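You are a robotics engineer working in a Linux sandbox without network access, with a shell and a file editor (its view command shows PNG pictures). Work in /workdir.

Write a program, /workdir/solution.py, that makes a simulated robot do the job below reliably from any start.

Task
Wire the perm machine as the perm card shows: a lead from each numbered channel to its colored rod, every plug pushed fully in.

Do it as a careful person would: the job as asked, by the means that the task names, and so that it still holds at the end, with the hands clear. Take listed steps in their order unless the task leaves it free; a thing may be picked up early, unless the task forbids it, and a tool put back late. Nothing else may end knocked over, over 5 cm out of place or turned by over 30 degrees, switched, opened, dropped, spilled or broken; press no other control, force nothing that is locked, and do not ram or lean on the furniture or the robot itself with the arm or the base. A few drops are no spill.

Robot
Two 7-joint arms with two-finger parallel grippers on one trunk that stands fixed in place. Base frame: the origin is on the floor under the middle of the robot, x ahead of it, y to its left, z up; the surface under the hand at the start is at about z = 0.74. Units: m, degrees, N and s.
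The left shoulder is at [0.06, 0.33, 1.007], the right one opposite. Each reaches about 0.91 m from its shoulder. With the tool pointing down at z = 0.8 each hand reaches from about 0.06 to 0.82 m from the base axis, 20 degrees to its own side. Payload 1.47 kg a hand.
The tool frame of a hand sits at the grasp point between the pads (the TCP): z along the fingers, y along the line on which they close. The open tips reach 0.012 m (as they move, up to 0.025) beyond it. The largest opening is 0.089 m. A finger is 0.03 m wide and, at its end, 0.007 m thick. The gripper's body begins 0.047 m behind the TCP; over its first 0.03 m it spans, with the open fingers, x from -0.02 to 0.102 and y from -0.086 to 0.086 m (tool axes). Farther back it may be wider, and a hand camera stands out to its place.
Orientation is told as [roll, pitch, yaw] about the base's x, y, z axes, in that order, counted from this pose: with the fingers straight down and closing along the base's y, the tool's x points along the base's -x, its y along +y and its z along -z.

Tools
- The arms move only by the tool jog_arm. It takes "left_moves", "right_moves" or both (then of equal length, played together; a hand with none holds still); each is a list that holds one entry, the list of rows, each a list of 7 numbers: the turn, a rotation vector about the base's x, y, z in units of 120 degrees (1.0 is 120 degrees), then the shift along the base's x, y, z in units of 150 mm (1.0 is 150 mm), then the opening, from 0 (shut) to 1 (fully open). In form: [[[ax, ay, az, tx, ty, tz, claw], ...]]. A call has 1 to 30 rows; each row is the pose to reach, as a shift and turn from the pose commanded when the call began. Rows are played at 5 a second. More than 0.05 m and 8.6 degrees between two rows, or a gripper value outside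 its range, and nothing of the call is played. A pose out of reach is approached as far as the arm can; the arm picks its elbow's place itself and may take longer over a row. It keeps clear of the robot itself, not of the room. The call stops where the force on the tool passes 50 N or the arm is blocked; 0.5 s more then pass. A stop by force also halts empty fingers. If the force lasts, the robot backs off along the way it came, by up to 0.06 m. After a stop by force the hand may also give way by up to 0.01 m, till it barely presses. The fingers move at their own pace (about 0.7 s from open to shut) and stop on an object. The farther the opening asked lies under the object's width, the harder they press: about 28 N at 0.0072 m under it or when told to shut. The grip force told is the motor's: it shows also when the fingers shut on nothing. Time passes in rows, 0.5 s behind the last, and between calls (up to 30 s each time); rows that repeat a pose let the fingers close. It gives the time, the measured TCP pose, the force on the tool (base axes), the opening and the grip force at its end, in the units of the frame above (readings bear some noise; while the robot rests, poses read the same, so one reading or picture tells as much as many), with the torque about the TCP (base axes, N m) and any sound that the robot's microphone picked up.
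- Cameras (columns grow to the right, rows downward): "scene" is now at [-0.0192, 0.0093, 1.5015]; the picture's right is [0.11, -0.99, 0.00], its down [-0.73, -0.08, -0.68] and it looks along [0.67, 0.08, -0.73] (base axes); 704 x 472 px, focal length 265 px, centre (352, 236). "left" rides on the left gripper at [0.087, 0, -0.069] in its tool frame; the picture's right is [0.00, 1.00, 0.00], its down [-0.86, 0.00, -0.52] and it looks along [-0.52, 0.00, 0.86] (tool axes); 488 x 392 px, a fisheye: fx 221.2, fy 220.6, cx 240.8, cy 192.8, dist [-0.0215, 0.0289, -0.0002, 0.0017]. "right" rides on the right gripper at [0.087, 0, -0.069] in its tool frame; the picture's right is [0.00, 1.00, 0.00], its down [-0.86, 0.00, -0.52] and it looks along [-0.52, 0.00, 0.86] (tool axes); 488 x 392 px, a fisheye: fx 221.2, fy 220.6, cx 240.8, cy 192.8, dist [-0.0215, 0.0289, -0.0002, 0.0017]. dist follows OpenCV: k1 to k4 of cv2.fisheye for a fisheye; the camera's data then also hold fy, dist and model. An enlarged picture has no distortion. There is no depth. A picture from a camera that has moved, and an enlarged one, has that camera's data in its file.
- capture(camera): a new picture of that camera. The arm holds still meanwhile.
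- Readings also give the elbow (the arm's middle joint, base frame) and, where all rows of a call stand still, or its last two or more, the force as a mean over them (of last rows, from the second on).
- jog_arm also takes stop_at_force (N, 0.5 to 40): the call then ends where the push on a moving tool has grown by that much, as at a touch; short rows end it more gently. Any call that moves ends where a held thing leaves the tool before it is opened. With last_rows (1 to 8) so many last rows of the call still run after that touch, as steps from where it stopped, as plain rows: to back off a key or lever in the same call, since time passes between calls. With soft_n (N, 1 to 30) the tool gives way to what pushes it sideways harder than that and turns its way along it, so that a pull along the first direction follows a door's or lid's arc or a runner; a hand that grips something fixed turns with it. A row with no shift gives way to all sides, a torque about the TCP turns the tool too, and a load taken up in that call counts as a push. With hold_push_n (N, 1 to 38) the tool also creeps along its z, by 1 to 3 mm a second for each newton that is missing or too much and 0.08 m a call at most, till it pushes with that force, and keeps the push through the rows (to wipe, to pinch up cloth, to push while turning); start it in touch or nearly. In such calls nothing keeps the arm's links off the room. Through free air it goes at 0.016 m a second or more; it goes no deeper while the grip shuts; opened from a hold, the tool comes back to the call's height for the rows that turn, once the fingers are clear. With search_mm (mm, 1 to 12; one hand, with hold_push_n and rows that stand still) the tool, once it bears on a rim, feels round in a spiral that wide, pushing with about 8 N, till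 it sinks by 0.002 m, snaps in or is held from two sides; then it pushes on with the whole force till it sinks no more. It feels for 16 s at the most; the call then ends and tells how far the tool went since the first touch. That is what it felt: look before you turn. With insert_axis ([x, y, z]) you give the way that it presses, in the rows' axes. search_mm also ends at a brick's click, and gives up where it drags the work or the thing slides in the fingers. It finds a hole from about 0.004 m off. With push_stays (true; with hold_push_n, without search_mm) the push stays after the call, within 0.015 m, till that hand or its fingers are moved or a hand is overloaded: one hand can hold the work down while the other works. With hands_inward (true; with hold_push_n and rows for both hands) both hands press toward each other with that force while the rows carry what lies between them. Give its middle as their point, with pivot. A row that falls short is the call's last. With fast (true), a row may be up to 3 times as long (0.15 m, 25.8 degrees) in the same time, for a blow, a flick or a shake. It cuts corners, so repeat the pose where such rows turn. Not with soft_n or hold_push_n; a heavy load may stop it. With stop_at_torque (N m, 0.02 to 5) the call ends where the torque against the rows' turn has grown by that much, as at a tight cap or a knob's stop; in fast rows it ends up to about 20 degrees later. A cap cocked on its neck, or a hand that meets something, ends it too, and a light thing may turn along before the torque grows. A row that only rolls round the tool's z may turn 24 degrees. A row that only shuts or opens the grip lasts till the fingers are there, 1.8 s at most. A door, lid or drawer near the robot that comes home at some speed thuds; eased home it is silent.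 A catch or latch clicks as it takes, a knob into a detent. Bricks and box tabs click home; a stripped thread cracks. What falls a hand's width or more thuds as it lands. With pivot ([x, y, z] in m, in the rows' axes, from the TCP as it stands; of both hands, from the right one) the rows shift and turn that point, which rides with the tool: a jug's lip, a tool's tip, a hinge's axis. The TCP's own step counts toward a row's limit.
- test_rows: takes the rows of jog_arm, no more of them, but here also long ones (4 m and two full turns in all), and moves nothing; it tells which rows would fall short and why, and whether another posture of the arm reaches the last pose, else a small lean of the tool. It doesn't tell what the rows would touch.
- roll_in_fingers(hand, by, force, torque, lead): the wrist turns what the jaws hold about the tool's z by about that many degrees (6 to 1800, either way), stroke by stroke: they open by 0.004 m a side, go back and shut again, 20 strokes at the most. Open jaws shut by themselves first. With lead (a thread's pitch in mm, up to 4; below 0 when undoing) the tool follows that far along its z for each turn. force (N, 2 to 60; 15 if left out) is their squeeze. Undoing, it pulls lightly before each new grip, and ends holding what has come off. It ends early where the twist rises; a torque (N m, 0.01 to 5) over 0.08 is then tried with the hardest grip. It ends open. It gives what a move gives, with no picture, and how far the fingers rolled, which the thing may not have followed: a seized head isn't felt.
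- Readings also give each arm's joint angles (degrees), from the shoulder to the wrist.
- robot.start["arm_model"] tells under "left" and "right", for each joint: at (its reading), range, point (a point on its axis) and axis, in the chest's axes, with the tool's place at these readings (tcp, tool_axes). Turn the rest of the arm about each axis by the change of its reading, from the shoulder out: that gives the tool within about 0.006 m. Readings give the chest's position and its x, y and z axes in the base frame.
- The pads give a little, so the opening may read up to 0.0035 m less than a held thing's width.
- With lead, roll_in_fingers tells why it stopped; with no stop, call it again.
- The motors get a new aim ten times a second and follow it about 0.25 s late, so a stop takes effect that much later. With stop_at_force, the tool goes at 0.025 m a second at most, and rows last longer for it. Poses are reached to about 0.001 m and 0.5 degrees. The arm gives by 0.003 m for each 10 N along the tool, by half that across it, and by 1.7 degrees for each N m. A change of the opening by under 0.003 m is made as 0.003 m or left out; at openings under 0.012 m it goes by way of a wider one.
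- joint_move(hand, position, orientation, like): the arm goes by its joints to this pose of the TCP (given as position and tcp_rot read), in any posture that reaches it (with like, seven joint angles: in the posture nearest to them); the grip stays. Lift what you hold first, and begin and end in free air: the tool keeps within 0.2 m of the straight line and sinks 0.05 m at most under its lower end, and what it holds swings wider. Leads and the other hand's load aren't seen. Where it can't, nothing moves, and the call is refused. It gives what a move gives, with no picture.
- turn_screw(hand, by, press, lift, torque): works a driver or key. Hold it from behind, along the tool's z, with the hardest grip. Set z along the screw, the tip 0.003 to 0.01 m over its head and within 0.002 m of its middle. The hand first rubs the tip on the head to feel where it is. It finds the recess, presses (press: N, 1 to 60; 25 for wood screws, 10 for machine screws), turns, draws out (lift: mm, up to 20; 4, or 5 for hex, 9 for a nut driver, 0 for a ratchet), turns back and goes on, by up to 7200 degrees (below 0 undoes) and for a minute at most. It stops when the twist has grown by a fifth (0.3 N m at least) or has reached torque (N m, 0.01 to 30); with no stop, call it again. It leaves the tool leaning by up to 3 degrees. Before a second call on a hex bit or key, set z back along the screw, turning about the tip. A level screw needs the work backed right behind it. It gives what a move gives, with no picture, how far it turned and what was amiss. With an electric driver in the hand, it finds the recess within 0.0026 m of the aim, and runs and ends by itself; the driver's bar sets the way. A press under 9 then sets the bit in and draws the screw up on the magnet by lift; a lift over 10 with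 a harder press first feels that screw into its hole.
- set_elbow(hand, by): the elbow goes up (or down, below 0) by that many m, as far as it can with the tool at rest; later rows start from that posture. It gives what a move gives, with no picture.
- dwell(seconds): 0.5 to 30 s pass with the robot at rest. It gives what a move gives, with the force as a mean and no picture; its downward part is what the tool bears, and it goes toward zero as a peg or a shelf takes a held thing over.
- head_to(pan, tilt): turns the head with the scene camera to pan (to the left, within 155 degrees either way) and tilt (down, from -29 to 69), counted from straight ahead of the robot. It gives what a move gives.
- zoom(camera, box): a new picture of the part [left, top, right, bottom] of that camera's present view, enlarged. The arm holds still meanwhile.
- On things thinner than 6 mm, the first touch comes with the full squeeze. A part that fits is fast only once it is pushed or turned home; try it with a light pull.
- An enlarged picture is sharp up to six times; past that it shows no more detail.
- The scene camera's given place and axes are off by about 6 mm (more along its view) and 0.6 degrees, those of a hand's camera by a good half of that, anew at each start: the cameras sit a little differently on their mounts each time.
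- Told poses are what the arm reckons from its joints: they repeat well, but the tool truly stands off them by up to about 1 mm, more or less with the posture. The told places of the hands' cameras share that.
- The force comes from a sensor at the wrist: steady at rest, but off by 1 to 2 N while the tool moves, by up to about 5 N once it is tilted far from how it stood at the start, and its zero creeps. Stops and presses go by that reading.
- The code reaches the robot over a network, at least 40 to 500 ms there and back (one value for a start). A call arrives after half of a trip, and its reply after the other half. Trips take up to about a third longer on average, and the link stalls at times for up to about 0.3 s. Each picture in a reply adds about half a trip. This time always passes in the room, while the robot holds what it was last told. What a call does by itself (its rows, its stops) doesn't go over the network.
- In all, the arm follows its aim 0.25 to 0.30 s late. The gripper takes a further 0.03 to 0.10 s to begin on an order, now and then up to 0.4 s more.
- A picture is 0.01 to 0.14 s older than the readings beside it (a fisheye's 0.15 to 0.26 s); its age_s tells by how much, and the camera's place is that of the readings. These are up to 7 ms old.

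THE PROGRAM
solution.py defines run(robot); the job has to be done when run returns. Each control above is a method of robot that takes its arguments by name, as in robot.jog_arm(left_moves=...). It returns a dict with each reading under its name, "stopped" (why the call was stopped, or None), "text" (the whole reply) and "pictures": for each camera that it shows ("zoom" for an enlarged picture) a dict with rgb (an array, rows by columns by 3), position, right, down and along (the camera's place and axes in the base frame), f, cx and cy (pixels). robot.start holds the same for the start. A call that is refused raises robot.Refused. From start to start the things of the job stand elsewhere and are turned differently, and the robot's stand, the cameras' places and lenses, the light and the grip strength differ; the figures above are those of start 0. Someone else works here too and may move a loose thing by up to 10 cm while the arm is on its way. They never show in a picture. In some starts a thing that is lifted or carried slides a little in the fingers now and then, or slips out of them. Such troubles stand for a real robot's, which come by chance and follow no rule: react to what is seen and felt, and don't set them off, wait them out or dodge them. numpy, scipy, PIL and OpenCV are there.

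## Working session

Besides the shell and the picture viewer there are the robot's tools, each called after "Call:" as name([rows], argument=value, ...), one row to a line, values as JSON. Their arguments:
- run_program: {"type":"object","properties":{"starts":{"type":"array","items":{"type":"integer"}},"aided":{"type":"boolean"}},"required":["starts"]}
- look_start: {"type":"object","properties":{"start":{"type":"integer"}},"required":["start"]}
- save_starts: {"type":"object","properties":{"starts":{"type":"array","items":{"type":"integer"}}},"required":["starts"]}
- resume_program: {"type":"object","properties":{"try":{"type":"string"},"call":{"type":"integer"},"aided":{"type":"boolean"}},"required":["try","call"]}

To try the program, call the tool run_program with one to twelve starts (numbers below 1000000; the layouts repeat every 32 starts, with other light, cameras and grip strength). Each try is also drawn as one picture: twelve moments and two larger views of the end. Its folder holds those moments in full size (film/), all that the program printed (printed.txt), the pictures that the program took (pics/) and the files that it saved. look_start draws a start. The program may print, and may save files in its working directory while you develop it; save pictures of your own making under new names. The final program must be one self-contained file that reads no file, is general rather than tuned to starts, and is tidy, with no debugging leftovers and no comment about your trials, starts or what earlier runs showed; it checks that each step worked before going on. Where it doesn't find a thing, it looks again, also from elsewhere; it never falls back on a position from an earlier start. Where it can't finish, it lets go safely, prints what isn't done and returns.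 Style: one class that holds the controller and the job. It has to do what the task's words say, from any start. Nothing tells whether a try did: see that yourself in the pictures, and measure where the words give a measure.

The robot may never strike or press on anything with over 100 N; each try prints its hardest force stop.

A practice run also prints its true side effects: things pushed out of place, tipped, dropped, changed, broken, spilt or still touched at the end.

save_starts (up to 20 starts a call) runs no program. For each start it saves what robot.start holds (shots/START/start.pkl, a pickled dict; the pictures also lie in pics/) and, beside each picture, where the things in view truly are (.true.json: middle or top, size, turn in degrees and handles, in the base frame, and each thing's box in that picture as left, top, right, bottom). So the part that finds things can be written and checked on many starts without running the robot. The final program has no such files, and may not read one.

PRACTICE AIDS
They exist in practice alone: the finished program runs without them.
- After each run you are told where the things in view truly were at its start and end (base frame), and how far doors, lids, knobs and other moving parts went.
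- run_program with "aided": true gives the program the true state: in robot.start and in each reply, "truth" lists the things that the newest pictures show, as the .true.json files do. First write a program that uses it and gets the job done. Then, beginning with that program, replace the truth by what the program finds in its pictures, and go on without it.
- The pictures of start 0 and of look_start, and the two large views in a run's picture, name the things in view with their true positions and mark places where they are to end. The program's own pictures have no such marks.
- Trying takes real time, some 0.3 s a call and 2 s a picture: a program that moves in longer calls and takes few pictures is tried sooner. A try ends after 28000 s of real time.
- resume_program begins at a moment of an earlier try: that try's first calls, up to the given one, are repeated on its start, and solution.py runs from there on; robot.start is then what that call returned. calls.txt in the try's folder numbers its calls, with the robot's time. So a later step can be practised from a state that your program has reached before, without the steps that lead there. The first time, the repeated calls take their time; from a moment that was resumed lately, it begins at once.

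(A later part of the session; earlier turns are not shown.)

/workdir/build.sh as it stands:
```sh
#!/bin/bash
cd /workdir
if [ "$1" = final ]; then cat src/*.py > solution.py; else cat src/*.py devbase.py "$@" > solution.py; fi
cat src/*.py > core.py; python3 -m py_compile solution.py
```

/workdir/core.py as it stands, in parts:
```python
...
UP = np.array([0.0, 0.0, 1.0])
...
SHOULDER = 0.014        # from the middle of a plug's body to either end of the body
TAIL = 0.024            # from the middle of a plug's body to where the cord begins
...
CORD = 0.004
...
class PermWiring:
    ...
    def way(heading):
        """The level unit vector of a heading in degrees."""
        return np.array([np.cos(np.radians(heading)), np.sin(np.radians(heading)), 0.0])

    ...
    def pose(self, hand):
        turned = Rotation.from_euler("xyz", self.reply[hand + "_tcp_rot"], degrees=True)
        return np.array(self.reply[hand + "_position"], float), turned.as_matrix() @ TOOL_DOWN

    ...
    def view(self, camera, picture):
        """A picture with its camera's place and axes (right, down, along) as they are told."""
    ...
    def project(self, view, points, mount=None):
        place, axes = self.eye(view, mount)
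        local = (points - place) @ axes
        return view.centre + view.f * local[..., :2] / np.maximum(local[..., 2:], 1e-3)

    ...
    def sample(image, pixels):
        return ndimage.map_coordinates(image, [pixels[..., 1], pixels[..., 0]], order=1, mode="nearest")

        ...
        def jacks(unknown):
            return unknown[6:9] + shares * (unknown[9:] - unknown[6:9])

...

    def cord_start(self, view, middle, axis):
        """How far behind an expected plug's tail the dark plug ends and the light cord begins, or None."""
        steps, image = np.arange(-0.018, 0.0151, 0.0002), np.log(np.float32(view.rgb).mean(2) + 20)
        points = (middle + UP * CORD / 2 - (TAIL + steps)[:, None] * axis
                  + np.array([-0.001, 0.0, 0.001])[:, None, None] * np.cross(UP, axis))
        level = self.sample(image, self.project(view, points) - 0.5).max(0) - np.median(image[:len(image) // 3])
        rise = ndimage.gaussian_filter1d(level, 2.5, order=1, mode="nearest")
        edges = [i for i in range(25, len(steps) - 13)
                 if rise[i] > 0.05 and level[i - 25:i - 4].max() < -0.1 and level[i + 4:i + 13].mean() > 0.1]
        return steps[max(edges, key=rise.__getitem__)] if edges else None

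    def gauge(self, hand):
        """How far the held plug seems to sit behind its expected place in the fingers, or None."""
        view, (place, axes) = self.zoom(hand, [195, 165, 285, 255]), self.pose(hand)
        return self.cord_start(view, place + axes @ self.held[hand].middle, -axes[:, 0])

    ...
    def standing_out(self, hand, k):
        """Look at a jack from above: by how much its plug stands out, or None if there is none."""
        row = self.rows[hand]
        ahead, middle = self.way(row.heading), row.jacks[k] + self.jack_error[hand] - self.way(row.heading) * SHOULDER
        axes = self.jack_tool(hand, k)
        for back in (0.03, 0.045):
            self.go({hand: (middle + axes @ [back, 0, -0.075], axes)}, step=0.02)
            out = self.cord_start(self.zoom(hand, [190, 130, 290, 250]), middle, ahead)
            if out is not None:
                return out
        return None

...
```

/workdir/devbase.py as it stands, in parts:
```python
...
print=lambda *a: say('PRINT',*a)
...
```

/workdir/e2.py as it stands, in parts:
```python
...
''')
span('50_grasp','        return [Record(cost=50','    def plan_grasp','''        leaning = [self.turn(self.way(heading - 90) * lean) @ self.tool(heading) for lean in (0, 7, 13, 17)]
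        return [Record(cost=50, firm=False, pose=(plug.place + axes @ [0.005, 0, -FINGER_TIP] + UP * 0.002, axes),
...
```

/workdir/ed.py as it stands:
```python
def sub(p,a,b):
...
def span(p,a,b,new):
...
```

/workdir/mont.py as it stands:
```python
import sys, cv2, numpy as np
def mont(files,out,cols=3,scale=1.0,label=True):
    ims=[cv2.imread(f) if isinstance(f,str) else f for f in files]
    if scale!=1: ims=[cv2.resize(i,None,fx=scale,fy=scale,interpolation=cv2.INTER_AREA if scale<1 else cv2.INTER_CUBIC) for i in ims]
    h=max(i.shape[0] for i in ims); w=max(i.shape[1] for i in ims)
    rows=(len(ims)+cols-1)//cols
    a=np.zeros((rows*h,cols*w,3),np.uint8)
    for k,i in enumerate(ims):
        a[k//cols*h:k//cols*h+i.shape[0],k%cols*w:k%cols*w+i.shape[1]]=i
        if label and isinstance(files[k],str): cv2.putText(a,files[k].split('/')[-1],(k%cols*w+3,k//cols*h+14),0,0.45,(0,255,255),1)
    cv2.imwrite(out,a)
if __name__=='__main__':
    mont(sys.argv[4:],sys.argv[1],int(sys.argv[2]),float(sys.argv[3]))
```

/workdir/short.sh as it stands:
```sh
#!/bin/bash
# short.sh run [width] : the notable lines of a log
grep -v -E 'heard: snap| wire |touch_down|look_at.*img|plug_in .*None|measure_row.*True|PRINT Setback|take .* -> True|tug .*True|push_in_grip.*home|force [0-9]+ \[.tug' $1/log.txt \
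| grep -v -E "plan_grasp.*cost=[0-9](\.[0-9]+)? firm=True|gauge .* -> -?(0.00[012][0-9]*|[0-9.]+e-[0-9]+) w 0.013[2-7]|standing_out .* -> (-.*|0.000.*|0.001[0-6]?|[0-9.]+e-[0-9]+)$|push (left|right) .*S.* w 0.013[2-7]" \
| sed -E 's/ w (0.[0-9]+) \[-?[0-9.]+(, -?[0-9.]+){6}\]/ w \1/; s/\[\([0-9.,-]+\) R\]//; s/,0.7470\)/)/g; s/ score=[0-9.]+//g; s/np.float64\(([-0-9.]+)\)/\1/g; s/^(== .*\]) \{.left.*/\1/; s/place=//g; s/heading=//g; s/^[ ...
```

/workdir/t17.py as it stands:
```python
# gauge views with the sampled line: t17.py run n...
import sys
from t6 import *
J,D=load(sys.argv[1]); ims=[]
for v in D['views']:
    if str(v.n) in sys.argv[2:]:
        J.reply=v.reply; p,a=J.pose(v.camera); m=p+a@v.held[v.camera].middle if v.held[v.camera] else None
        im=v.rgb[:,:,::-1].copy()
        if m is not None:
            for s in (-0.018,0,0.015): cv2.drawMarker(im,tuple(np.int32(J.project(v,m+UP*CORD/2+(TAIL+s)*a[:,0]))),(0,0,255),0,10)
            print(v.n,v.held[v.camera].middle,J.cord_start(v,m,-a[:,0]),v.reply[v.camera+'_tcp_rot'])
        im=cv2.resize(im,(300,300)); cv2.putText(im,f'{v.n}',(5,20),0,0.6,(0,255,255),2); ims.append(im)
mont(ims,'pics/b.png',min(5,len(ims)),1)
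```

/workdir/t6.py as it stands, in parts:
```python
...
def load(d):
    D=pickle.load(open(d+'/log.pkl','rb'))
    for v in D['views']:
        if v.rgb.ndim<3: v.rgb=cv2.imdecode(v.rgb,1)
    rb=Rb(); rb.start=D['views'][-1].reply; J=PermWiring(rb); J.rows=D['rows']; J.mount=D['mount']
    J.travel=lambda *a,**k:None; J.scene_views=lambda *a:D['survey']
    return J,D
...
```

```bash
cd /workdir && cat src/30_equipment.py src/40_table.py
```

```text
    # ------------------------------------------------------------------ machine, rods and card

    @staticmethod
    def even_row(points, values, spans, slack):
        """The strongest set of JACKS evenly spaced points, from left to right, or None."""
        best, found, shares = 0.0, None, np.linspace(0, 1, JACKS)[:, None]
        for start in points:
            offsets = points - start
            lengths = np.linalg.norm(offsets, axis=1)
            for offset in offsets[(lengths > spans[0]) & (lengths < spans[1]) & (offsets[:, 0] > abs(offsets[:, 1]))]:
                distances = np.linalg.norm((start + shares * offset)[:, None] - points, axis=2)
                nearest, errors = distances.argmin(1), distances.min(1) / slack
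                score = np.exp(np.log(values[nearest]).mean() - (errors ** 2).mean())
                if errors.max() < 1 and score > best:
                    best, found = score, nearest
        return found

    def row_of(self, jacks):
        return Record(jacks=jacks, middle=jacks.mean(0), heading=self.heading(jacks[0] - jacks[-1]) - 90)

    def spot_rows(self, views):
        """The jacks of the machine (dark discs) and of the rods (dark dots in colour), roughly."""
        sheet = self.level_sheet(views, np.array([0.65, 0.05, TABLE + JACK_HEIGHT]), 0, (1.3, 0.6), 0.001)
        smooth = cv2.GaussianBlur(sheet.rgb, (0, 0), 1)
        coloured = np.median(self.around(1 - smooth.min(2) / (smooth.max(2) + 1), 6), 0) > 0.12
        rows = {}
        for hand, score in (("left", self.spots(sheet.rgb.mean(2), 12, 3.0)),
                            ("right", self.spots(sheet.rgb.max(2), 6, 1.2) * coloured)):
            lines, columns = np.nonzero((score == ndimage.maximum_filter(score, 9)) & (score > 0.2))
            order = np.argsort(-score[lines, columns])[:200]
            pixels = np.column_stack([columns, lines])[order]
            found = self.even_row(pixels, score[lines, columns][order], (180, 330), 5)
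            if found is None:
                return None
            rows[hand] = self.row_of(self.point(sheet, pixels[found]))
        return rows

    def read_card(self, views, rods):
        """For each channel, counted from the left as it is numbered, which rod has the card's colour."""
        ahead, right = self.way(rods.heading), self.way(rods.heading - 90)
        sheet = self.sheet(views, rods.middle + ahead * 0.18 + UP * 0.06, right, -UP, (0.8, 0.3), 0.001)
        level = np.log(cv2.GaussianBlur(sheet.rgb, (0, 0), 0.8) + 15)
        slope = np.hypot(cv2.Sobel(level, -1, 1, 0), cv2.Sobel(level, -1, 0, 1)).max(2) / 8
        for limit in (0.035, 0.05, 0.025):
            labels, _ = ndimage.label(ndimage.binary_opening((slope < limit) & sheet.seen, iterations=2))
            patches = []
            for k, box in enumerate(ndimage.find_objects(labels), 1):
                inside = labels[box] == k
                pixels = np.argwhere(inside)[:, ::-1] + [box[1].start, box[0].start]
                middle, size, _ = cv2.minAreaRect(np.float32(pixels))
                if (6 < min(size) < 40 and 40 < max(size) < 130 and inside.shape[0] > inside.shape[1]
                        and len(pixels) > 0.8 * size[0] * size[1]):
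                    patches.append((middle, len(pixels), np.median(sheet.rgb[box][inside], 0)))
            if len(patches) < JACKS:
                continue
            middles, areas, colours = map(np.array, zip(*patches))
            tints = np.log(colours + 15) - np.log(colours + 15).mean(1, keepdims=True)
            unlike = np.linalg.norm(tints - np.median(tints, 0), axis=1) + 0.02
            found = self.even_row(middles, areas * unlike, (180, 420), 9)
            if found is None:
                continue
            top = self.level_sheet(views, rods.middle + ahead * 0.012 + UP * 0.008, rods.heading, (0.4, 0.03), 0.001)
            seen = [np.median(top.rgb[10:21, int(j) - 3:int(j) + 4].reshape(-1, 3), 0)
                    for j in self.pixel(top, rods.jacks)[:, 0]]
            rod_tints = np.log(np.add(seen, 15)) - np.log(np.add(seen, 15)).mean(1, keepdims=True)
            cost = np.linalg.norm((tints[found] - tints[found].mean(0))[:, None] - (rod_tints - rod_tints.mean(0)), axis=2)
            rod_of = linear_sum_assignment(cost)[1]
            if (cost.argmin(1) == rod_of).sum() >= JACKS - 1:
                return rod_of.tolist()
        return None

    def find_equipment(self):
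        """The rows of jacks, roughly, the card's wiring, and the view in which they were seen."""
        area = np.array([[x, y, z] for x, z in ((0.42, TABLE), (0.95, TABLE + 0.2)) for y in (-0.5, 0.55)])
        for pan, tilt in ((5, 52), (0, 46), (15, 50), (-12, 50)):
            self.reply = self.robot.head_to(pan=pan, tilt=tilt)
            views = self.scene_views(area)
            rows = self.spot_rows(views)
            rod_of = rows and self.read_card(views, rows["right"])
            if rod_of:
                return rows, rod_of, views[0]
        raise self.Setback("the machine, the rods and the card were not all found")

    def finger_edges(self, hand, views):
        """Where the outline of the open fingertips is seen: points in tool axes, pixels and normals."""
        place, axes = self.pose(hand)
        view = views[-1]
        image = np.mean([np.float32(v.rgb).mean(2) for v in views], 0)
        points, inner = [], []
        for side, t in product((1, -1), np.linspace(0, 1, 7)):
            for (x, y, z), inward in (((FINGER_HALF, 0.0475 + 0.003 * t, 0.012), (0, 0, -1)),
                                      ((FINGER_HALF, 0.0514, 0.009 - 0.005 * t), (0, -1, 0)),
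                                      ((0.010 - 0.020 * t, 0.0444, 0.011), (0, 1, 0))):
                points.append([x, y * side, z])
                inner.append(np.multiply(inward, [1, side, 1]))
        points, inner = np.array(points), np.array(inner)
        runs = np.tile([[0, 1, 0], [0, 0, 1], [1, 0, 0]], (len(points) // 3, 1))

        def at(local, mount):
            return self.project(view, place + local @ axes.T, mount)

        def normals(mount):
            tangent = at(points + runs * 0.001, mount) - at(points, mount)
            normal = tangent[:, ::-1] * [1, -1] / np.linalg.norm(tangent, axis=1, keepdims=True)
            return normal * np.sign(((at(points, mount) - at(points + inner * 0.001, mount)) * normal).sum(1))[:, None]

        normal, smooth = normals(np.zeros(6)), np.log(cv2.GaussianBlur(image, (0, 0), 1.5) + 40)
        trials = [np.append(shift, [0, 0, 0]) for shift in product(np.arange(-0.009, 0.0091, 0.001), repeat=3)]
        pixels = np.array([at(points, mount) for mount in trials]) - 0.5
        contrast = self.sample(smooth, pixels + 2 * normal) - self.sample(smooth, pixels - 2 * normal)
        start = pixels[contrast.mean(1).argmax()]
        steps = np.linspace(-4, 4, 33)
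        profile = self.sample(image, start[:, None] + steps[:, None] * normal[:, None])
        low, high = profile[:, :5].mean(1, keepdims=True), profile[:, -5:].mean(1, keepdims=True)
        edge = 4 - 8 * np.clip((profile - low) / np.maximum(high - low, 1), 0, 1).mean(1)
        good = (high > 1.5 * low)[:, 0]
        return (place + points @ axes.T)[good], (start + edge[:, None] * normal + 0.5)[good], normal[good]

    def jack_marks(self, hand, view, row):
        """The pixels at which a view shows round dark spots of a jack's size."""
        grain = (0.009 if hand == "left" else 0.003) / 12
        sheet = self.sheet([view], row.middle, self.way(row.heading - 90), -UP, (0.34, 0.11), grain)
        bright = sheet.rgb.max(2)
        score = self.spots(bright, 19, 4.0) * ndimage.minimum_filter(sheet.seen, 45)
        distance, marks = np.hypot(*np.mgrid[-24:25, -24:25]), [[-1e3, -1e3]]
        for i, j in np.argwhere((score == ndimage.maximum_filter(score, 25)) & (score > 0.35)):
            near = cv2.getRectSubPix(bright, (49, 49), (int(j), int(i)))
            low, high = np.percentile(near[distance < 9], 25), np.percentile(near[abs(distance - 18) < 2], 40)
            labels, _ = ndimage.label(ndimage.binary_fill_holes((near < (low + high) / 2) & (distance < 22)))
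            spot = (labels == labels[24, 24]) & (labels > 0)
            if not 200 < spot.sum() < 800:
                continue
            pixels = np.argwhere(spot)[:, ::-1]
            spread = np.sqrt(np.linalg.eigvalsh(np.cov(pixels.T)))
            if spread[0] > 0.6 * spread[1] and spot.sum() > 0.93 * 4 * np.pi * spread.prod():
                marks.append(self.project(view, self.point(sheet, pixels.mean(0) + [j - 24, i - 24])))
        return np.array(marks)

    def fit_row(self, hand, views, fingers):
        """The row of jacks and the camera's mount that explain the views, or None."""
        row, shares = self.rows[hand], np.linspace(0, 1, JACKS)[:, None]
        points, pixels, normals = fingers
        marks = [self.jack_marks(hand, view, row) for view in views]

        def misses(jacks, mount):
            offsets = [self.project(view, jacks, mount)[..., None, :] - found for view, found in zip(views, marks)]
            return np.array([np.take_along_axis(o, (o ** 2).sum(-1, keepdims=True).argmin(-2, keepdims=True), -2)[..., 0, :]
                             for o in offsets])

        def jacks(unknown):
            return unknown[6:9] + shares * (unknown[9:] - unknown[6:9])

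        def errors(unknown, used):
            outline = ((self.project(views[-1], points, unknown[:6]) - pixels) * normals).sum(1)
            return np.concatenate([outline, misses(jacks(unknown), unknown[:6])[used].ravel(),
                                   unknown[:3] / 0.01, unknown[3:6] / 0.1, (unknown[8::3] - TABLE - JACK_HEIGHT) / 0.0002])

        across = np.arange(-0.03, 0.031, 0.002)
        shifts = np.array(list(product(across, across, (-0.005, 0.0, 0.005))))
        votes = np.exp(-(misses(row.jacks + shifts[:, None], np.zeros(6)) ** 2).sum(-1) / 50).sum((0, 2))
        unknown = np.concatenate([np.zeros(6), *(row.jacks[[0, -1]] + shifts[votes.argmax()])])
        for slack in (9, 3):
            used = np.linalg.norm(misses(jacks(unknown), unknown[:6]), axis=-1) < slack
            unknown = least_squares(errors, unknown, args=(used,), loss="soft_l1", f_scale=0.5,
                                    x_scale=[0.001] * 3 + [0.2] * 3 + [0.001] * 6).x
        if len(points) < 25 or used.sum() < 12 or not used.any(0).all() or np.abs(unknown[:3]).max() > 0.015:
            return None
        return self.row_of(jacks(unknown) * [1, 1, 0] + UP * (TABLE + JACK_HEIGHT)), unknown[:6]

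    def measure_row(self, hand, higher):
        """Measure a row of jacks, and how the hand's camera sits, from several places before the row."""
        row, views = self.rows[hand], []
        self.opening[hand] = FULL_OPENING
        for across, back, up in ((0.09, 0.12, 0.07), (0.06, 0.07, 0.06), (0.0, 0.11, 0.10),
                                 (-0.06, 0.07, 0.06), (-0.09, 0.12, 0.07)):
            place = row.middle + self.way(row.heading + 90) * across * OUTWARD[hand] - self.way(row.heading) * back
            self.travel({hand: (place + UP * (up + higher), self.tool(row.heading))})
            views.append(self.zoom(hand, [120, 120, 360, 360]))
        fitted = self.fit_row(hand, views, self.finger_edges(hand, views))
        if fitted:
            self.rows[hand], self.mount[hand] = fitted
        return bool(fitted)

    def learn_equipment(self):
        """Find the equipment from the head, measure it with the hands, and correct the head's camera by it."""
        self.park()
        self.rows, rod_of, view = self.find_equipment()
        pixels = self.project(view, np.vstack([self.rows[hand].jacks for hand in HANDS]))
        for hand in HANDS:
            measured = self.measure_row(hand, 0.0) or self.measure_row(hand, 0.02)
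            self.park()
            if not measured:
                raise self.Setback("a row of jacks could not be measured")
        jacks = np.vstack([self.rows[hand].jacks for hand in HANDS])

        def errors(mount):
            misses = (self.project(view, jacks, mount) - pixels) / view.f / 0.001
            return np.concatenate([misses.ravel(), mount[:3] / 0.005, mount[3:] / 0.4])

        self.mount["scene"] = least_squares(errors, np.zeros(6), x_scale=[0.001] * 3 + [0.1] * 3).x
        self.rod_of = rod_of

    # ------------------------------------------------------------------ leads on the table

    def table_sheet(self, views, middle, size, grain):
        """The table from above, marked where it is bare, dark like a plug or light like a cord."""
        sheet = self.level_sheet(views, np.append(middle[:2], TABLE + PLUG_RADIUS), 0, size, grain)
        hidden = np.uint8(~sheet.seen)
        for origin, axes, low, high in self.blocks():
            corners = origin + np.array(list(product(*zip(np.subtract(low, 0.002), np.add(high, 0.002))))) @ axes.T
            above = sheet.eye[2] - sheet.origin[2]
            scale = above / np.clip(sheet.eye[2] - corners[:, 2:], 0.02, above)
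            shadow = self.pixel(sheet, sheet.eye + (corners - sheet.eye) * scale)
            cv2.fillConvexPoly(hidden, cv2.convexHull(np.int32(shadow)), 1)
        sheet.seen, sheet.top = hidden == 0, np.ones_like(hidden)
        if self.table_edge is not None:
            sheet.top = cv2.fillConvexPoly(0 * sheet.top, np.int32(np.round(self.pixel(sheet, self.table_edge))), 1)
        sheet.top = sheet.top > 0
        rgb = cv2.GaussianBlur(sheet.rgb, (0, 0), 0.6) + 2
        colour = np.median(rgb[sheet.seen & sheet.top], 0) if (sheet.seen & sheet.top).any() else np.ones(3)
        ratio = np.log(rgb / colour)
        level = ratio.mean(2)
        bare = (np.abs(ratio - level[..., None]).max(2) < 0.1) & (np.abs(level) < 0.6) & sheet.seen & sheet.top
        sheet.bare = ndimage.binary_erosion(bare, iterations=int(0.002 / grain))

        def smooth(image):
            small = cv2.resize(np.float32(image), None, fx=grain / 0.004, fy=grain / 0.004, interpolation=cv2.INTER_AREA)
            return cv2.resize(cv2.GaussianBlur(small, (0, 0), 5), image.shape[::-1])

        ratio -= (smooth(sheet.bare * level) / (smooth(sheet.bare) + 1e-3))[..., None]
        brightness = np.exp(ratio[..., colour.argmax()])
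        dark = np.clip((0.68 - brightness) / 0.2, 0, 1)
        if grain < 0.0008 and colour.max() > 1.15 * colour.min():
            # Seen from near, a shadow keeps the table's tint and a plug does not.
            grey = cv2.GaussianBlur(ratio[..., colour.argmin()] - ratio[..., colour.argmax()], (0, 0), 1)
            grey = np.clip(2.5 * grey / np.log(colour.max() / colour.min()) - 0.75, 0, 1)
            dark = 0.35 * dark + 0.65 * grey * np.clip((0.9 - brightness) / 0.2, 0, 1)
        sheet.light = np.float32(np.clip(ratio[..., colour.argmin()], -0.3, None) * sheet.seen * sheet.top)
        # A plug may go on under a cord, and past the table's edge.
        bridged = cv2.morphologyEx(np.float32(dark), cv2.MORPH_CLOSE, np.ones((int(0.008 / grain),) * 2))
        beyond = np.clip((0.75 - rgb.max(2) / colour.max()) / 0.5, 0, 0.5)
        sheet.dark = np.float32(np.where(sheet.top, np.where(sheet.light > 0.3, 0.7 * bridged, dark), beyond) * sheet.seen)
        return sheet

    def outline(self, sheet, place, heading, grow=0.0):
        """The silhouette of a plug as convex polygons, in pixels from its middle."""
        ray, angles = place - sheet.eye, np.arange(16)[:, None] * np.pi / 8
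        circle = self.way(heading + 90) * np.cos(angles) + UP * np.sin(angles)
        for part in (((SHOULDER + grow, PLUG_RADIUS), (-SHOULDER - grow, PLUG_RADIUS)),
                     ((-SHOULDER, 0.004), (-TAIL - grow, 0.0028))):
            points = np.vstack([self.way(heading) * along + (radius + grow) * circle for along, radius in part])
            points -= points[:, 2:] * ray / ray[2]
            yield cv2.convexHull(np.float32(self.pixel(sheet, sheet.origin + points)))[:, 0]

    def pattern(self, sheet, place, heading):
        """A filter that gives 1 on a dark plug with nothing dark round it."""
        half, stamps = int(0.034 / sheet.grain), []
        for grow in (0.0, 0.003):
            fine = np.zeros((8 * half + 4,) * 2, np.uint8)
            for polygon in self.outline(sheet, place, heading, grow):
                cv2.fillConvexPoly(fine, np.int32(((polygon + half + 0.5) * 4 - 0.5) * 16), 255, cv2.LINE_8, 4)
            stamps.append(np.float32(cv2.resize(fine, (2 * half + 1,) * 2, interpolation=cv2.INTER_AREA)))
        inside, rim = stamps[0], stamps[1] - stamps[0]
        return inside / inside.sum() - 0.6 * rim / rim.sum()

    def fit_plug(self, sheet, dark, place, headings, reach):
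        """The plug that fits best near a place."""
        half, centre = int(0.034 / sheet.grain) + int(reach / sheet.grain), np.round(self.pixel(sheet, place))
        patch = cv2.getRectSubPix(dark, (2 * half + 1,) * 2, tuple(centre))
        scores = np.array([cv2.matchTemplate(patch, self.pattern(sheet, place, h), cv2.TM_CCORR) for h in headings])
        excess = np.clip(scores - scores.max() + 0.02, 0, None)
        labels, _ = ndimage.label(excess)
        peak = np.array(ndimage.center_of_mass(excess * (labels == labels.flat[scores.argmax()])))
        return Record(place=self.point(sheet, centre + peak[:0:-1] - (scores.shape[1] - 1) / 2), score=scores.max(),
                      heading=self.wrap(float(np.interp(peak[0], np.arange(len(headings)), headings))))

    def has_cord(self, sheet, plug):
        behind = (plug.place - np.linspace(0.027, 0.036, 4)[:, None, None] * self.way(plug.heading)
                  + np.linspace(-0.004, 0.004, 9)[:, None] * self.way(plug.heading + 90))
        return self.sample(sheet.light, self.pixel(sheet, behind)).max(1).mean() > 0.3

    def find_plugs(self, sheet):
        """The loose plugs on a sheet: dark, of the right shape, and with a cord at the thin end."""
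        middle, headings = self.point(sheet, np.array(sheet.dark.shape[::-1]) / 2), np.arange(0, 360, 10)
        dark, plugs = sheet.dark.copy(), []
        score = np.zeros_like(dark)
        for heading in headings:
            score = np.maximum(score, cv2.filter2D(dark, -1, self.pattern(sheet, middle, heading)))
        peaks = np.argwhere((score == ndimage.maximum_filter(score, int(0.009 / sheet.grain))) & (score > 0.42))
        for peak in peaks[np.argsort(-score[tuple(peaks.T)])][:40]:
            rough = self.fit_plug(sheet, dark, self.point(sheet, peak[::-1]), headings, 0.008)
            for heading in (rough.heading, rough.heading + 180) if rough.score > 0.45 else ():
                plug = self.fit_plug(sheet, dark, rough.place, heading + np.arange(-20, 21, 10), 0.008)
                plug = self.fit_plug(sheet, dark, plug.place, plug.heading + np.arange(-10, 11, 2), 0.003)
                if plug.score > 0.55 and self.has_cord(sheet, plug):
                    plugs.append(plug)
                    for polygon in self.outline(sheet, plug.place, plug.heading):
                        cv2.fillConvexPoly(dark, np.int32(np.round(polygon + self.pixel(sheet, plug.place))), 0.2)
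                    break
        return plugs

    @staticmethod
    def cord_prices(sheet, count=24):
        """For each direction and pixel, how unlike a cord that runs that way the sheet is."""
        half = int(0.009 / sheet.grain)
        y, x = np.mgrid[-half:half + 1, -half:half + 1] * sheet.grain
        ridges = []
        for angle in np.arange(count) * np.pi / count:
            along, across = x * np.cos(angle) + y * np.sin(angle), y * np.cos(angle) - x * np.sin(angle)
            core, flank = (np.exp(-(along / 0.004) ** 2 / 2 - (across / width) ** 2 / 2) for width in (0.001, 0.003))
            ridges.append(cv2.filter2D(sheet.light, -1, np.float32(core / core.sum() - 0.7 * flank / flank.sum())))
        usual = np.percentile(np.max(ridges, 0)[sheet.light > 0.45], 75)
        return 3 * np.clip(1 - np.array(ridges) / np.float32(usual), 0, 1) ** 2

    def trace_cords(self, sheet, plugs, stride=0.004):
        """Follow smooth light lines from each plug: {(plug, plug reached): [(cost, length), ...]}."""
        prices = self.cord_prices(sheet)
        count, lines, columns = prices.shape
        tails = self.pixel(sheet, np.array([plug.place - self.way(plug.heading) * TAIL for plug in plugs]))
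        pins = self.pixel(sheet, sheet.origin + sheet.grain * np.array([self.way(plug.heading) for plug in plugs]))
        sides = pins[:, ::-1] * [-1, 1]
        bends, found = np.radians([-24, -14, -7, -3, 0, 3, 7, 14, 24]), {}
        for first in range(len(plugs)):
            ends = tails[first] + np.outer(np.arange(-3, 4) * 0.001 / sheet.grain, sides[first])
            angles, costs = np.full(7, np.arctan2(-pins[first, 1], -pins[first, 0])), np.zeros(7)
            for length in np.arange(stride, 0.75, stride):
                angles = (angles[:, None] + bends).ravel()
                ways = np.column_stack([np.cos(angles), np.sin(angles)])
                ends = np.repeat(ends, len(bends), 0) + ways * stride / sheet.grain
                j, i = np.clip(np.round(ends), 0, [columns - 1, lines - 1]).astype(int).T
                way = np.round(angles * count / np.pi).astype(int)
                costs = (costs[:, None] + (bends / np.radians(14)) ** 2).ravel() + prices[way % count, i, j]
                order = np.argsort(costs)
                order = order[costs[order] < costs.min() + 20]
                states = ((i * columns + j) * 2 * count + way % (2 * count))[order]
                keep = order[np.sort(np.unique(states, return_index=True)[1])[:700]]
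                ends, angles, costs = ends[keep], angles[keep], costs[keep]
                if length < 0.38:
                    continue
                gaps = (tails - ends[:, None]) * sheet.grain
                ahead, aside = (gaps * pins).sum(2), (gaps * sides).sum(2)
                arrived = (np.abs(ahead - 0.003) < 0.0025) & (np.abs(aside) < 0.004) & (ways[keep] @ pins.T > 0.75)
                total = np.where(arrived, costs[:, None] + (aside / 0.002) ** 2, np.inf)
                for second in np.flatnonzero(arrived.any(0)):
                    best = total[:, second].argmin()
                    found.setdefault((first, second), []).append((total[best, second], length + ahead[best, second]))
        return found

    def pair_plugs(self, sheet, plugs):
        """Group the plugs into leads, which are all equally long."""
        if len(plugs) < 2:
            return []
        traces = self.trace_cords(sheet, plugs)

        def doubts(cord_length):
            table = np.full((len(plugs),) * 2, 300.0)
            for pair, ways in traces.items():
                costs, lengths = np.transpose(ways)
                table[pair] = min(300, (costs + 15 * np.log1p(((lengths - cord_length) / 0.005) ** 2)).min())
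            return 0.7 * np.minimum(table, table.T) + 0.3 * np.maximum(table, table.T)

        if self.cord_length is None:
            self.cord_length = min(np.arange(0.4, 0.75, 0.002), key=lambda length: doubts(length).min(1).sum())
        doubt = doubts(self.cord_length)
        places = np.array([plug.place for plug in plugs])
        apart = np.linalg.norm(places[:, None] - places, axis=2)
        doubt += 1000 * (apart > self.cord_length + 2 * TAIL + 0.02) + 20 * (apart < 0.3)
        for one, other in self.strangers:
            near = np.outer(*(np.linalg.norm(places - place, axis=1) < 0.03 for place in (one, other)))
            doubt += 500 * (near | near.T)

        @cache
        def best(rest):
            if len(rest) < 2:
                return 200 * len(rest), ()
            options = [(200 + best(rest[1:])[0], best(rest[1:])[1])]
            for k in range(1, len(rest)):
                cost, pairs = best(rest[1:k] + rest[k + 1:])
                options.append((cost + doubt[rest[0], rest[k]], pairs + ((rest[0], rest[k]),)))
            return min(options)

        return [Record(plugs=dict(zip(HANDS, sorted((plugs[a], plugs[b]), key=lambda plug: -plug.place[1]))),
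                       doubt=doubt[a, b]) for a, b in best(tuple(range(len(plugs))))[1]]

    def search(self, known):
        """Look over the table with the hands' cameras for plugs that are not among the known ones."""
        found = []
        for hand in HANDS:
            for back, left in ((0.1, 0.18), (0.1, 0.42), (0.26, 0.42), (0.26, 0.18)):
                spot = self.bench(back, left * OUTWARD[hand])
                self.travel({hand: (spot + UP * 0.22, self.tool(self.across(hand)))})
                sheet = self.table_sheet([self.zoom(hand, [130, 10, 350, 230])], spot, (0.4, 0.4), 0.001)
                found += [plug for plug in self.find_plugs(sheet) if self.on_bench(plug.place)[0] > 0]
            self.park()
        for plug in sorted(found, key=lambda plug: -plug.score):
            if all(np.linalg.norm(plug.place - other.place) > 0.02 for other in known):
                known = known + [plug]
        return known

    def find_edge(self, sheet):
        """The outline of the table's top."""
        wide = cv2.findNonZero(cv2.erode(np.uint8(sheet.bare), np.ones((25, 25))))
        if wide is None:
            raise self.Setback("the table was not seen")
        top = cv2.fillConvexPoly(np.zeros(sheet.bare.shape, np.uint8), cv2.convexHull(wide), 1)
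        return self.point(sheet, cv2.convexHull(cv2.findNonZero(cv2.dilate(top, np.ones((27, 27)))))[:, 0])

    def survey(self):
        """With the arms out of the way, find the loose plugs and the leads that they form."""
        self.park()
        views = self.scene_views(np.array([self.bench(back, left) for back in (-0.05, 0.39) for left in (-0.55, 0.55)]))
        extent = (self.bench(0.17), (1.3, 0.56), 0.001)
        if self.table_edge is None:
            self.table_edge = self.find_edge(self.table_sheet(views, *extent))
        sheet = self.table = self.table_sheet(views, *extent)
        sheet.plugs = self.find_plugs(sheet)[:2 * JACKS + 2]
        loose = sum(JACKS - len(jacks) for jacks in self.seated.values())
        if len(sheet.plugs) < loose:
            sheet.plugs = self.search(sheet.plugs)[:loose]
        for plug in sheet.plugs:
            plug.side, plug.far_end = HANDS[int(self.on_bench(plug.place)[1] < 0)], None
        leads = self.pair_plugs(sheet, sheet.plugs)
        for lead, hand in product(leads, HANDS):
            lead.plugs[hand].side, lead.plugs[hand].far_end = hand, lead.plugs[OTHER[hand]].place
        return leads
```

```bash
cd /workdir && cat t6.py | head -30; python3 t17.py 028_start0 69 136 178 220 410 510 812; grep -c "gauge" runs/028_start*/log.txt; grep "gauge" runs/028_start*/log.txt | grep None | wc -l
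```

```text
import sys,pickle,time
from core import *
from mont import mont
np.set_printoptions(precision=4,suppress=True,linewidth=220)
class Rb: pass
def load(d):
    D=pickle.load(open(d+'/log.pkl','rb'))
    for v in D['views']:
        if v.rgb.ndim<3: v.rgb=cv2.imdecode(v.rgb,1)
    rb=Rb(); rb.start=D['views'][-1].reply; J=PermWiring(rb); J.rows=D['rows']; J.mount=D['mount']
    J.travel=lambda *a,**k:None; J.scene_views=lambda *a:D['survey']
    return J,D
def draw(J,L):
    S=J.table; im=S.rgb[:,:,::-1].astype(np.uint8).copy(); im[~S.seen]//=2
    for p in S.plugs:
        for q in J.outline(S,p.place,p.heading): cv2.polylines(im,[np.int32(np.round(q+J.pixel(S,p.place)))],True,(0,255,0))
    for k,l in enumerate(L):
        for p in l.plugs.values(): cv2.putText(im,str(k),tuple(J.pixel(S,p.place+J.way(p.heading)*0.045).astype(int)+[-4,4]),0,0.45,(0,255,255))
    return im
if __name__=='__main__':
    ims=[]
    for d in sys.argv[1:]:
        J,D=load(d); t=time.time(); L=J.survey(); print(d,len(J.table.plugs),J.cord_length,[round(l.doubt) for l in L],round(time.time()-t,1),min(p.score for p in J.table.plugs))
        ims.append(draw(J,L)[20:500,150:1150])
    mont(ims,'pics/a.png',2,0.9)
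runs/028_start0/log.txt:53
runs/028_start12/log.txt:47
runs/028_start14/log.txt:94
runs/028_start3/log.txt:37
46Traceback (most recent call last):
  File "/workdir/t17.py", line 4, in <module>
    J,D=load(sys.argv[1]); ims=[]
        ~~~~^^^^^^^^^^^^^
  File "/workdir/t6.py", line 7, in load
    D=pickle.load(open(d+'/log.pkl','rb'))
                  ~~~~^^^^^^^^^^^^^^^^^^^
FileNotFoundError: [Errno 2] No such file or directory: '028_start0/log.pkl'
```

View /workdir/pics/b.png

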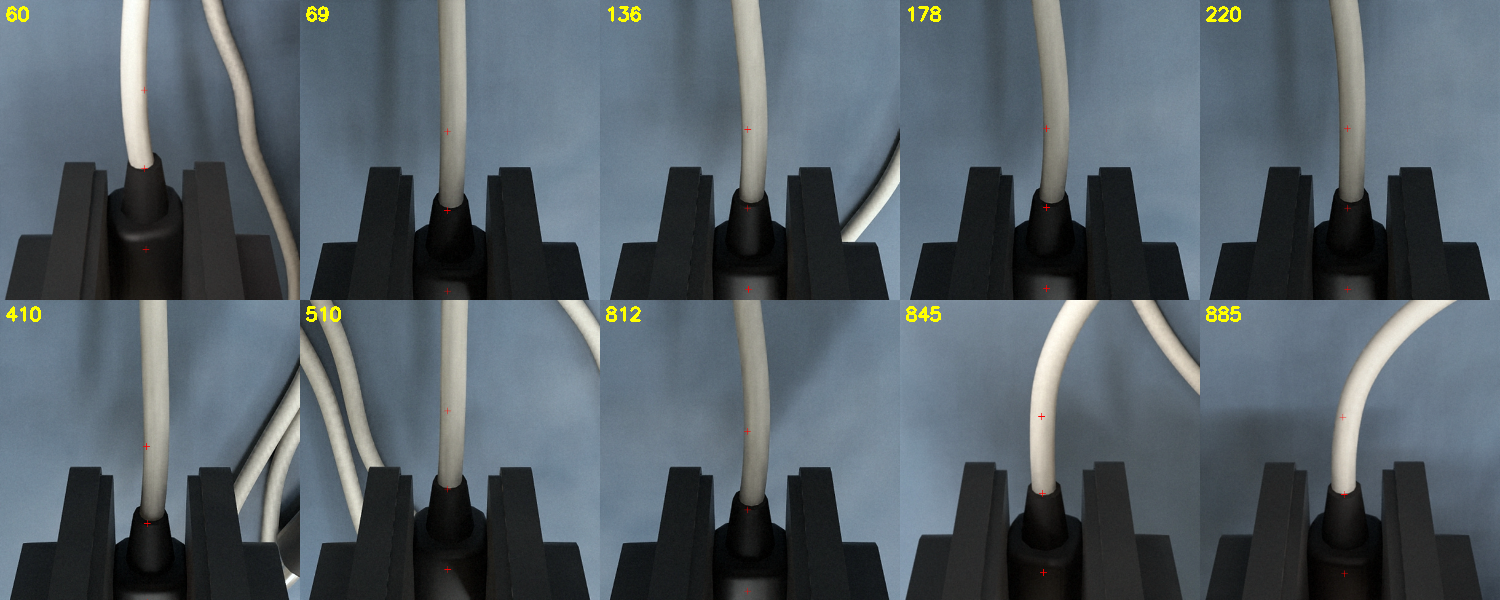

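```bash
cd /workdir && ls runs | tail -20; cat > t18.py <<'E'
# stats of cord_start profiles
import sys
from t6 import *
def prof(J,view,middle,axis):
    steps=np.arange(-0.018,0.0151,0.0002)
    rgb=np.float32(view.rgb); table=np.median(rgb[:len(rgb)//3].reshape(-1,3),0)
    image=np.log(rgb[...,table.argmin()]+20)-np.log(table.min()+20)
    points=(middle+UP*CORD/2-(TAIL+steps)[:,None]*axis+np.array([-0.001,0,0.001])[:,None,None]*np.cross(UP,axis))
    level=J.sample(image,J.project(view,points)-0.5).max(0)
    rise=ndimage.gaussian_filter1d(level,2.5,order=1,mode='nearest')
    i=25+rise[25:-13].argmax()
    return steps[i],rise[i],level[i-25:i-4].max(),level[i+4:i+13].mean(),table
for d in sys.argv[1:]:
    J,D=load(d); out={}
    for v in D['views']:
        if v.caller=='gauge':
            J.reply=v.reply; p,a=J.pose(v.camera); m=p+a@v.held[v.camera].middle
            r=prof(J,v,m,-a[:,0]); old=J.cord_start(v,m,-a[:,0])
            out.setdefault(('g',v.camera),[]).append((v.n,*r[:4],np.nan if old is None else old))
        if v.caller=='standing_out':
            J.reply=v.reply; p,a=J.pose(v.camera); row=J.rows[v.camera]; k=np.abs((row.jacks-(p+a[:,2]*0.075))[:,1]).argmin()
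            m=row.jacks[k]-J.way(row.heading)*SHOULDER
            r=prof(J,v,m,J.way(row.heading)); old=J.cord_start(v,m,J.way(row.heading))
            out.setdefault(('s',v.camera),[]).append((v.n,*r[:4],np.nan if old is None else old))
    for k,x in out.items():
        x=np.array(x); print(d,k,len(x),'none',np.isnan(x[:,5]).sum(),'pos',x[:,1].min().round(4),x[:,1].max().round(4),'rise',x[:,2].min().round(2),'plug',np.sort(x[:,3])[[0,-2,-1]].round(2),'cord',np.sort(x[:,4])[[0,1,-1]].round(2),r[4])
E
python3 t18.py runs/028_start{0,3,12,14}
```

```text
019_start1
020_start1
021_start1
022_start1
022_start8
023_start1
023_start3
023_start8
024_start0
024_start1
024_start12
024_start3
025_start12
025_start3
026_start3
027_start3
028_start0
028_start12
028_start14
028_start3
runs/028_start0 ('g', 'right') 29 none 0 pos -0.0008 0.0002 rise 0.17 plug [-0.81 -0.6  -0.59] cord [0.35 0.39 0.64] [129. 149. 168.]
runs/028_start0 ('g', 'left') 24 none 10 pos -0.0 0.0012 rise 0.15 plug [-1.06 -0.65 -0.65] cord [0.04 0.04 0.54] [129. 149. 168.]
runs/028_start0 ('s', 'left') 14 none 0 pos -0.0012 0.0004 rise 0.2 plug [-0.65 -0.54 -0.52] cord [0.56 0.59 0.68] [129. 149. 168.]
runs/028_start0 ('s', 'right') 14 none 0 pos -0.0004 0.0004 rise 0.19 plug [-0.65 -0.5  -0.48] cord [0.61 0.61 0.69] [129. 149. 168.]
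runs/028_start3 ('g', 'left') 15 none 1 pos -0.0006 0.0014 rise 0.17 plug [-0.89 -0.69 -0.67] cord [0.2  0.21 0.57] [109. 128. 149.]
runs/028_start3 ('g', 'right') 22 none 0 pos -0.0008 -0.0 rise 0.19 plug [-0.82 -0.64 -0.62] cord [0.41 0.46 0.63] [109. 128. 149.]
runs/028_start3 ('s', 'left') 14 none 0 pos -0.001 0.0002 rise 0.19 plug [-0.69 -0.59 -0.55] cord [0.57 0.58 0.65] [109. 128. 149.]
runs/028_start3 ('s', 'right') 14 none 0 pos -0.001 -0.0 rise 0.18 plug [-0.67 -0.59 -0.59] cord [0.59 0.61 0.68] [109. 128. 149.]
runs/028_start12 ('g', 'right') 28 none 0 pos -0.0006 0.0002 rise 0.18 plug [-0.86 -0.58 -0.55] cord [0.36 0.38 0.6 ] [ 94. 109. 123.]
runs/028_start12 ('g', 'left') 19 none 5 pos -0.0004 0.0018 rise 0.16 plug [-0.86 -0.59 -0.58] cord [0.18 0.18 0.58] [ 94. 109. 123.]
runs/028_start12 ('s', 'left') 14 none 0 pos -0.0018 -0.0006 rise 0.2 plug [-0.7  -0.55 -0.53] cord [0.5  0.57 0.66] [ 94. 109. 123.]
runs/028_start12 ('s', 'right') 14 none 0 pos -0.0012 0.0014 rise 0.2 plug [-0.68 -0.5  -0.5 ] cord [0.53 0.6  0.69] [ 94. 109. 123.]
runs/028_start14 ('g', 'right') 50 none 0 pos -0.0006 0.0002 rise 0.18 plug [-0.81 -0.61 -0.6 ] cord [0.39 0.41 0.59] [ 88.  99. 106.]
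runs/028_start14 ('g', 'left') 44 none 30 pos -0.001 0.0008 rise 0.13 plug [-1.26 -0.68 -0.64] cord [-0.17 -0.12  0.54] [ 88.  99. 106.]
runs/028_start14 ('s', 'left') 14 none 0 pos -0.0014 -0.0004 rise 0.19 plug [-0.72 -0.55 -0.53] cord [0.56 0.57 0.67] [ 88.  99. 106.]
runs/028_start14 ('s', 'right') 14 none 0 pos -0.0004 0.0002 rise 0.18 plug [-0.65 -0.57 -0.55] cord [0.59 0.6  0.64] [ 88.  99. 106.]
```

```bash
cd /workdir && python3 - <<'E'
from ed import *
span('50_grasp','    def cord_start(','    def gauge(','''    def cord_start(self, view, middle, axis, paleness):
        """How far behind an expected plug's tail the dark plug ends and the cord begins, or None.

        The cord has to be lighter than the table by the paleness, which is below 0 for one in the shade.
        """
        table = np.median(view.rgb[:len(view.rgb) // 3], (0, 1))
        image = np.log((np.float32(view.rgb[..., table.argmin()]) + 20) / (table.min() + 20))
        steps = np.arange(-0.012, 0.0151, 0.0002)
        points = (middle + UP * CORD / 2 - (TAIL + steps)[:, None] * axis
                  + np.array([-0.001, 0.0, 0.001])[:, None, None] * np.cross(UP, axis))
        level = self.sample(image, self.project(view, points) - 0.5).max(0)
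        rise = ndimage.gaussian_filter1d(level, 2.5, order=1, mode="nearest")
        edges = [i for i in range(25, len(steps) - 13)
                 if rise[i] > 0.07 and level[i - 25:i - 4].max() < -0.25 and level[i + 4:i + 13].mean() > paleness]
        return steps[max(edges, key=rise.__getitem__)] if edges else None

''')
sub('50_grasp','self.held[hand].middle, -axes[:, 0])','self.held[hand].middle, -axes[:, 0], -0.5)')
sub('60_wire','middle, ahead)\n','middle, ahead, 0.1)\n')
E
cat ed.py; grep -n "cord_start" -A1 src/*.py; ./build.sh; sed -i 's/old=J.cord_start(v,m,-a\[:,0\])/old=J.cord_start(v,m,-a[:,0],-0.5)/; s/old=J.cord_start(v,m,J.way(row.heading))/old=J.cord_start(v,m,J.way(row.heading),0.1)/' t18.py; sed -i 's/J.cord_start(v,m,-a\[:,0\])/J.cord_start(v,m,-a[:,0],-0.5)/' t17.py; python3 t18.py runs/028_start{0,3,12,14} | cut -c1-70; ./short.sh runs/028_start12 200 | head -120
```

```text
def sub(p,a,b):
    p='/workdir/src/'+p.removesuffix('.py')+'.py'; s=open(p).read(); assert s.count(a)==1,(p,a,s.count(a)); open(p,'w').write(s.replace(a,b))
def span(p,a,b,new):
    p='/workdir/src/'+p.removesuffix('.py')+'.py'; s=open(p).read(); i=s.index(a); j=s.index(b,i) if b else len(s); open(p,'w').write(s[:i]+new+s[j:])
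src/50_grasp.py:87:    def cord_start(self, view, middle, axis, paleness):
src/50_grasp.py-88-        """How far behind an expected plug's tail the dark plug ends and the cord begins, or None.
--
src/50_grasp.py:106:        return self.cord_start(view, place + axes @ self.held[hand].middle, -axes[:, 0], -0.5)
src/50_grasp.py-107-
--
src/60_wire.py:113:            out = self.cord_start(self.zoom(hand, [190, 130, 290, 250]), middle, ahead, 0.1)
src/60_wire.py-114-            if out is not None:
runs/028_start0 ('g', 'right') 29 none 0 pos -0.0008 0.0002 rise 0.17 
runs/028_start0 ('g', 'left') 24 none 0 pos -0.0 0.0012 rise 0.15 plug
runs/028_start0 ('s', 'left') 14 none 0 pos -0.0012 0.0004 rise 0.2 pl
runs/028_start0 ('s', 'right') 14 none 0 pos -0.0004 0.0004 rise 0.19 
runs/028_start3 ('g', 'left') 15 none 0 pos -0.0006 0.0014 rise 0.17 p
runs/028_start3 ('g', 'right') 22 none 0 pos -0.0008 -0.0 rise 0.19 pl
runs/028_start3 ('s', 'left') 14 none 0 pos -0.001 0.0002 rise 0.19 pl
runs/028_start3 ('s', 'right') 14 none 0 pos -0.001 -0.0 rise 0.18 plu
runs/028_start12 ('g', 'right') 28 none 0 pos -0.0006 0.0002 rise 0.18
runs/028_start12 ('g', 'left') 19 none 0 pos -0.0004 0.0018 rise 0.16 
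runs/028_start12 ('s', 'left') 14 none 0 pos -0.0018 -0.0006 rise 0.2 
runs/028_start12 ('s', 'right') 14 none 0 pos -0.0012 0.0014 rise 0.2 
runs/028_start14 ('g', 'right') 50 none 0 pos -0.0006 0.0002 rise 0.18
runs/028_start14 ('g', 'left') 44 none 0 pos -0.001 0.0008 rise 0.13 p
runs/028_start14 ('s', 'left') 14 none 0 pos -0.0014 -0.0004 rise 0.19
runs/028_start14 ('s', 'right') 14 none 0 pos -0.0004 0.0002 rise 0.18
== 51 t51.2 survey 14 0.578 [18, 6, 7, 7, 10, 7, 8]
65 lay_down [right] -> (0.3640,-0.0151)
65 relocate [{(0.2619,-0.0256) -117.6}] -> None
== 74 t86.0 survey 14 0.578 [19, 5, 6, 8, 12, 11, 8]
77 plan_grasp  -> None
77 take [left {(0.5955,0.3342) 84.35}] SETBACK there is no room for the hand at a plug
== 86 t100.1 survey 14 0.578 [18, 6, 6, 7, 13, 11, 7]
89 plan_grasp  -> None
89 take [left {(0.5955,0.3340) 84.09}] SETBACK there is no room for the hand at a plug
== 98 t114.5 survey 14 0.578 [18, 6, 7, 12, 8, 11, 7]
114 lay_down [right (0.4090,-0.3151,0.7400)] -> (0.4090,-0.3151)
114 drag [{(0.5903,-0.2873) -89.36}] -> None
== 123 t164.9 survey 14 0.578 [21, 7, 17, 8, 10, 5, 7]
132 gauge [left] -> -1.076e-16 w 0.014
155 gauge [left] -> -1.076e-16 w 0.014
   push left -2.0/0 0.1/0 2.7/0 3.9/3 5.3/5 6.5/9 7.4/12 8.4/15 12.1/15S off [-0.2 -0.2] w 0.014
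165 push_in_grip [left ] -> snapped
170 push_from_behind [left 5] -> None
== 202 t258.2 survey 12 0.578 [17, 8, 13, 10, 8, 7]
211 gauge [right] -> 0.0012 w 0.014
220 gauge [left] -> None w 0.0132
220 take [left {(0.4740,0.5036) 91.36}] -> False w 0.0132
225 lay_down [left] -> (0.4441,0.4649)
234 lay_down [right] -> (0.4890,-0.0951)
272 search  -> [{(0.3430,-0.2294) -87.27} {(0.3629,-0.0205) -101.5} {(0.3170,0.3894) 88.62} {(0.4103,-0.1276) -98.11} {(0.4632,-0.2191) -87.53} {(0.3710,0.5692) 80.29} {(0.5251,0.5215) 79.57} {(0.4874
== 272 t376.7 survey 12 0.578 [19, 7, 12, 9, 8, 7]
331 push_in_grip [right ] -> snapped
336 push_from_behind [right 1] -> None
375 search  -> [{(0.3430,-0.2293) -87.27} {(0.3629,-0.0206) -101.6} {(0.3170,0.3894) 88.52} {(0.4103,-0.1276) -98.06} {(0.4631,-0.2191) -87.57} {(0.3709,0.5692) 80.32} {(0.4843,-0.1107) -53.19} {(0.47
== 375 t512.7 survey 10 0.578 [28, 14, 9, 8, 7]
384 gauge [right] -> -0.0014 w 0.0152
393 gauge [left] -> -1.076e-16 w 0.0148
405 gauge [right] -> 0.0002 w 0.0152
408 gauge [left] -> -1.076e-16 w 0.0148
   push left -0.8/0 0.9/0 2.9/1 4.2/2 6.1/5 7.6/8 10.2/9 11.7/10S 11.8/18 off [0.1 0. ] w 0.0148
426 gauge [right] -> 0.0002 w 0.0152
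   push right -1.2/0 1.1/-0 3.1/-0 4.6/2 6.5/5 7.0/9 7.5/13 8.0/18 8.5/22 9.0/26 10.1/28 13.7/27 off [ 0.2 -0.2] w 0.0148
439 push_in_grip [right ] -> started
   push right -9.1/5 -9.2/8 -7.8/11S -7.4/17 -7.5/22 off [ 0.3 -0.3] w 0.006
450 push_from_behind [right 4] -> None
== 463 t607.1 survey 8 0.578 [12, 11, 10, 7]
481 gauge [left] -> None w 0.0132
481 take [left {(0.4701,0.4007) 88.64}] -> False w 0.0132
486 lay_down [left] -> (0.4391,0.3749)
493 lay_down [right] -> (0.4340,-0.1751)
== 505 t669.3 survey 8 0.578 [10, 15, 10, 8]
523 gauge [left] -> None w 0.0136
523 take [left {(0.4377,0.3808) 107.4}] -> False w 0.0136
528 lay_down [left] -> (0.4741,0.3849)
535 lay_down [right] -> (0.3990,-0.1851)
== 547 t732.0 survey 8 0.578 [13, 13, 10, 7]
556 gauge [right] -> -0.0036 w 0.0132
   push right -0.6/0 1.5/0 3.5/0 5.7/4 7.0/3 8.6/8 8.9/14 9.3/17 9.8/22 10.1/28 10.3/31 11.4/31 11.7/33 off [-0.5 -0.5] w 0.0132
612 push_in_grip [right ] -> started
   push right -9.2/5 -9.3/11 -9.1/14 -8.9/21 -8.6/24 -6.2/28 -5.6/32 -3.6/34S -2.8/34 -1.6/34 -1.1/34 off [-0.3 -1.8] w 0.0076
629 push_from_behind [right 5] -> None
== 642 t835.0 survey 6 0.578 [9, 13, 8]
660 gauge [left] -> None w 0.0132
660 take [left {(0.4070,0.4806) 84.3}] -> False w 0.0132
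665 lay_down [left] -> (0.4391,0.4649)
672 lay_down [right] -> (0.3640,-0.1051)
== 684 t899.4 survey 6 0.578 [9, 107, 8]
== 759 t987.8 survey 4 0.578 [11, 8]
777 gauge [left] -> None w 0.0136
777 take [left {(0.3691,0.5782) 82.68}] -> False w 0.0136
782 lay_down [left] -> (0.3391,0.5550)
789 lay_down [right] -> (0.3490,0.0449)
== 801 t1050.4 survey 4 0.578 [14, 8]
== 876 t1137.4 survey 2 0.578 [15]
PRINT All leads are wired as the card shows.
END {'left': {0, 1, 2, 3, 4, 5, 6}, 'right': {0, 1, 2, 3, 4, 5, 6}} elbow -0.417 j1 -82.2 rows [array([0.6094, 0.4247, 0.6094, 0.1848]), array([ 0.6086,  0.0648,  0.6088, -0.1747])] {'left': array([-0
```

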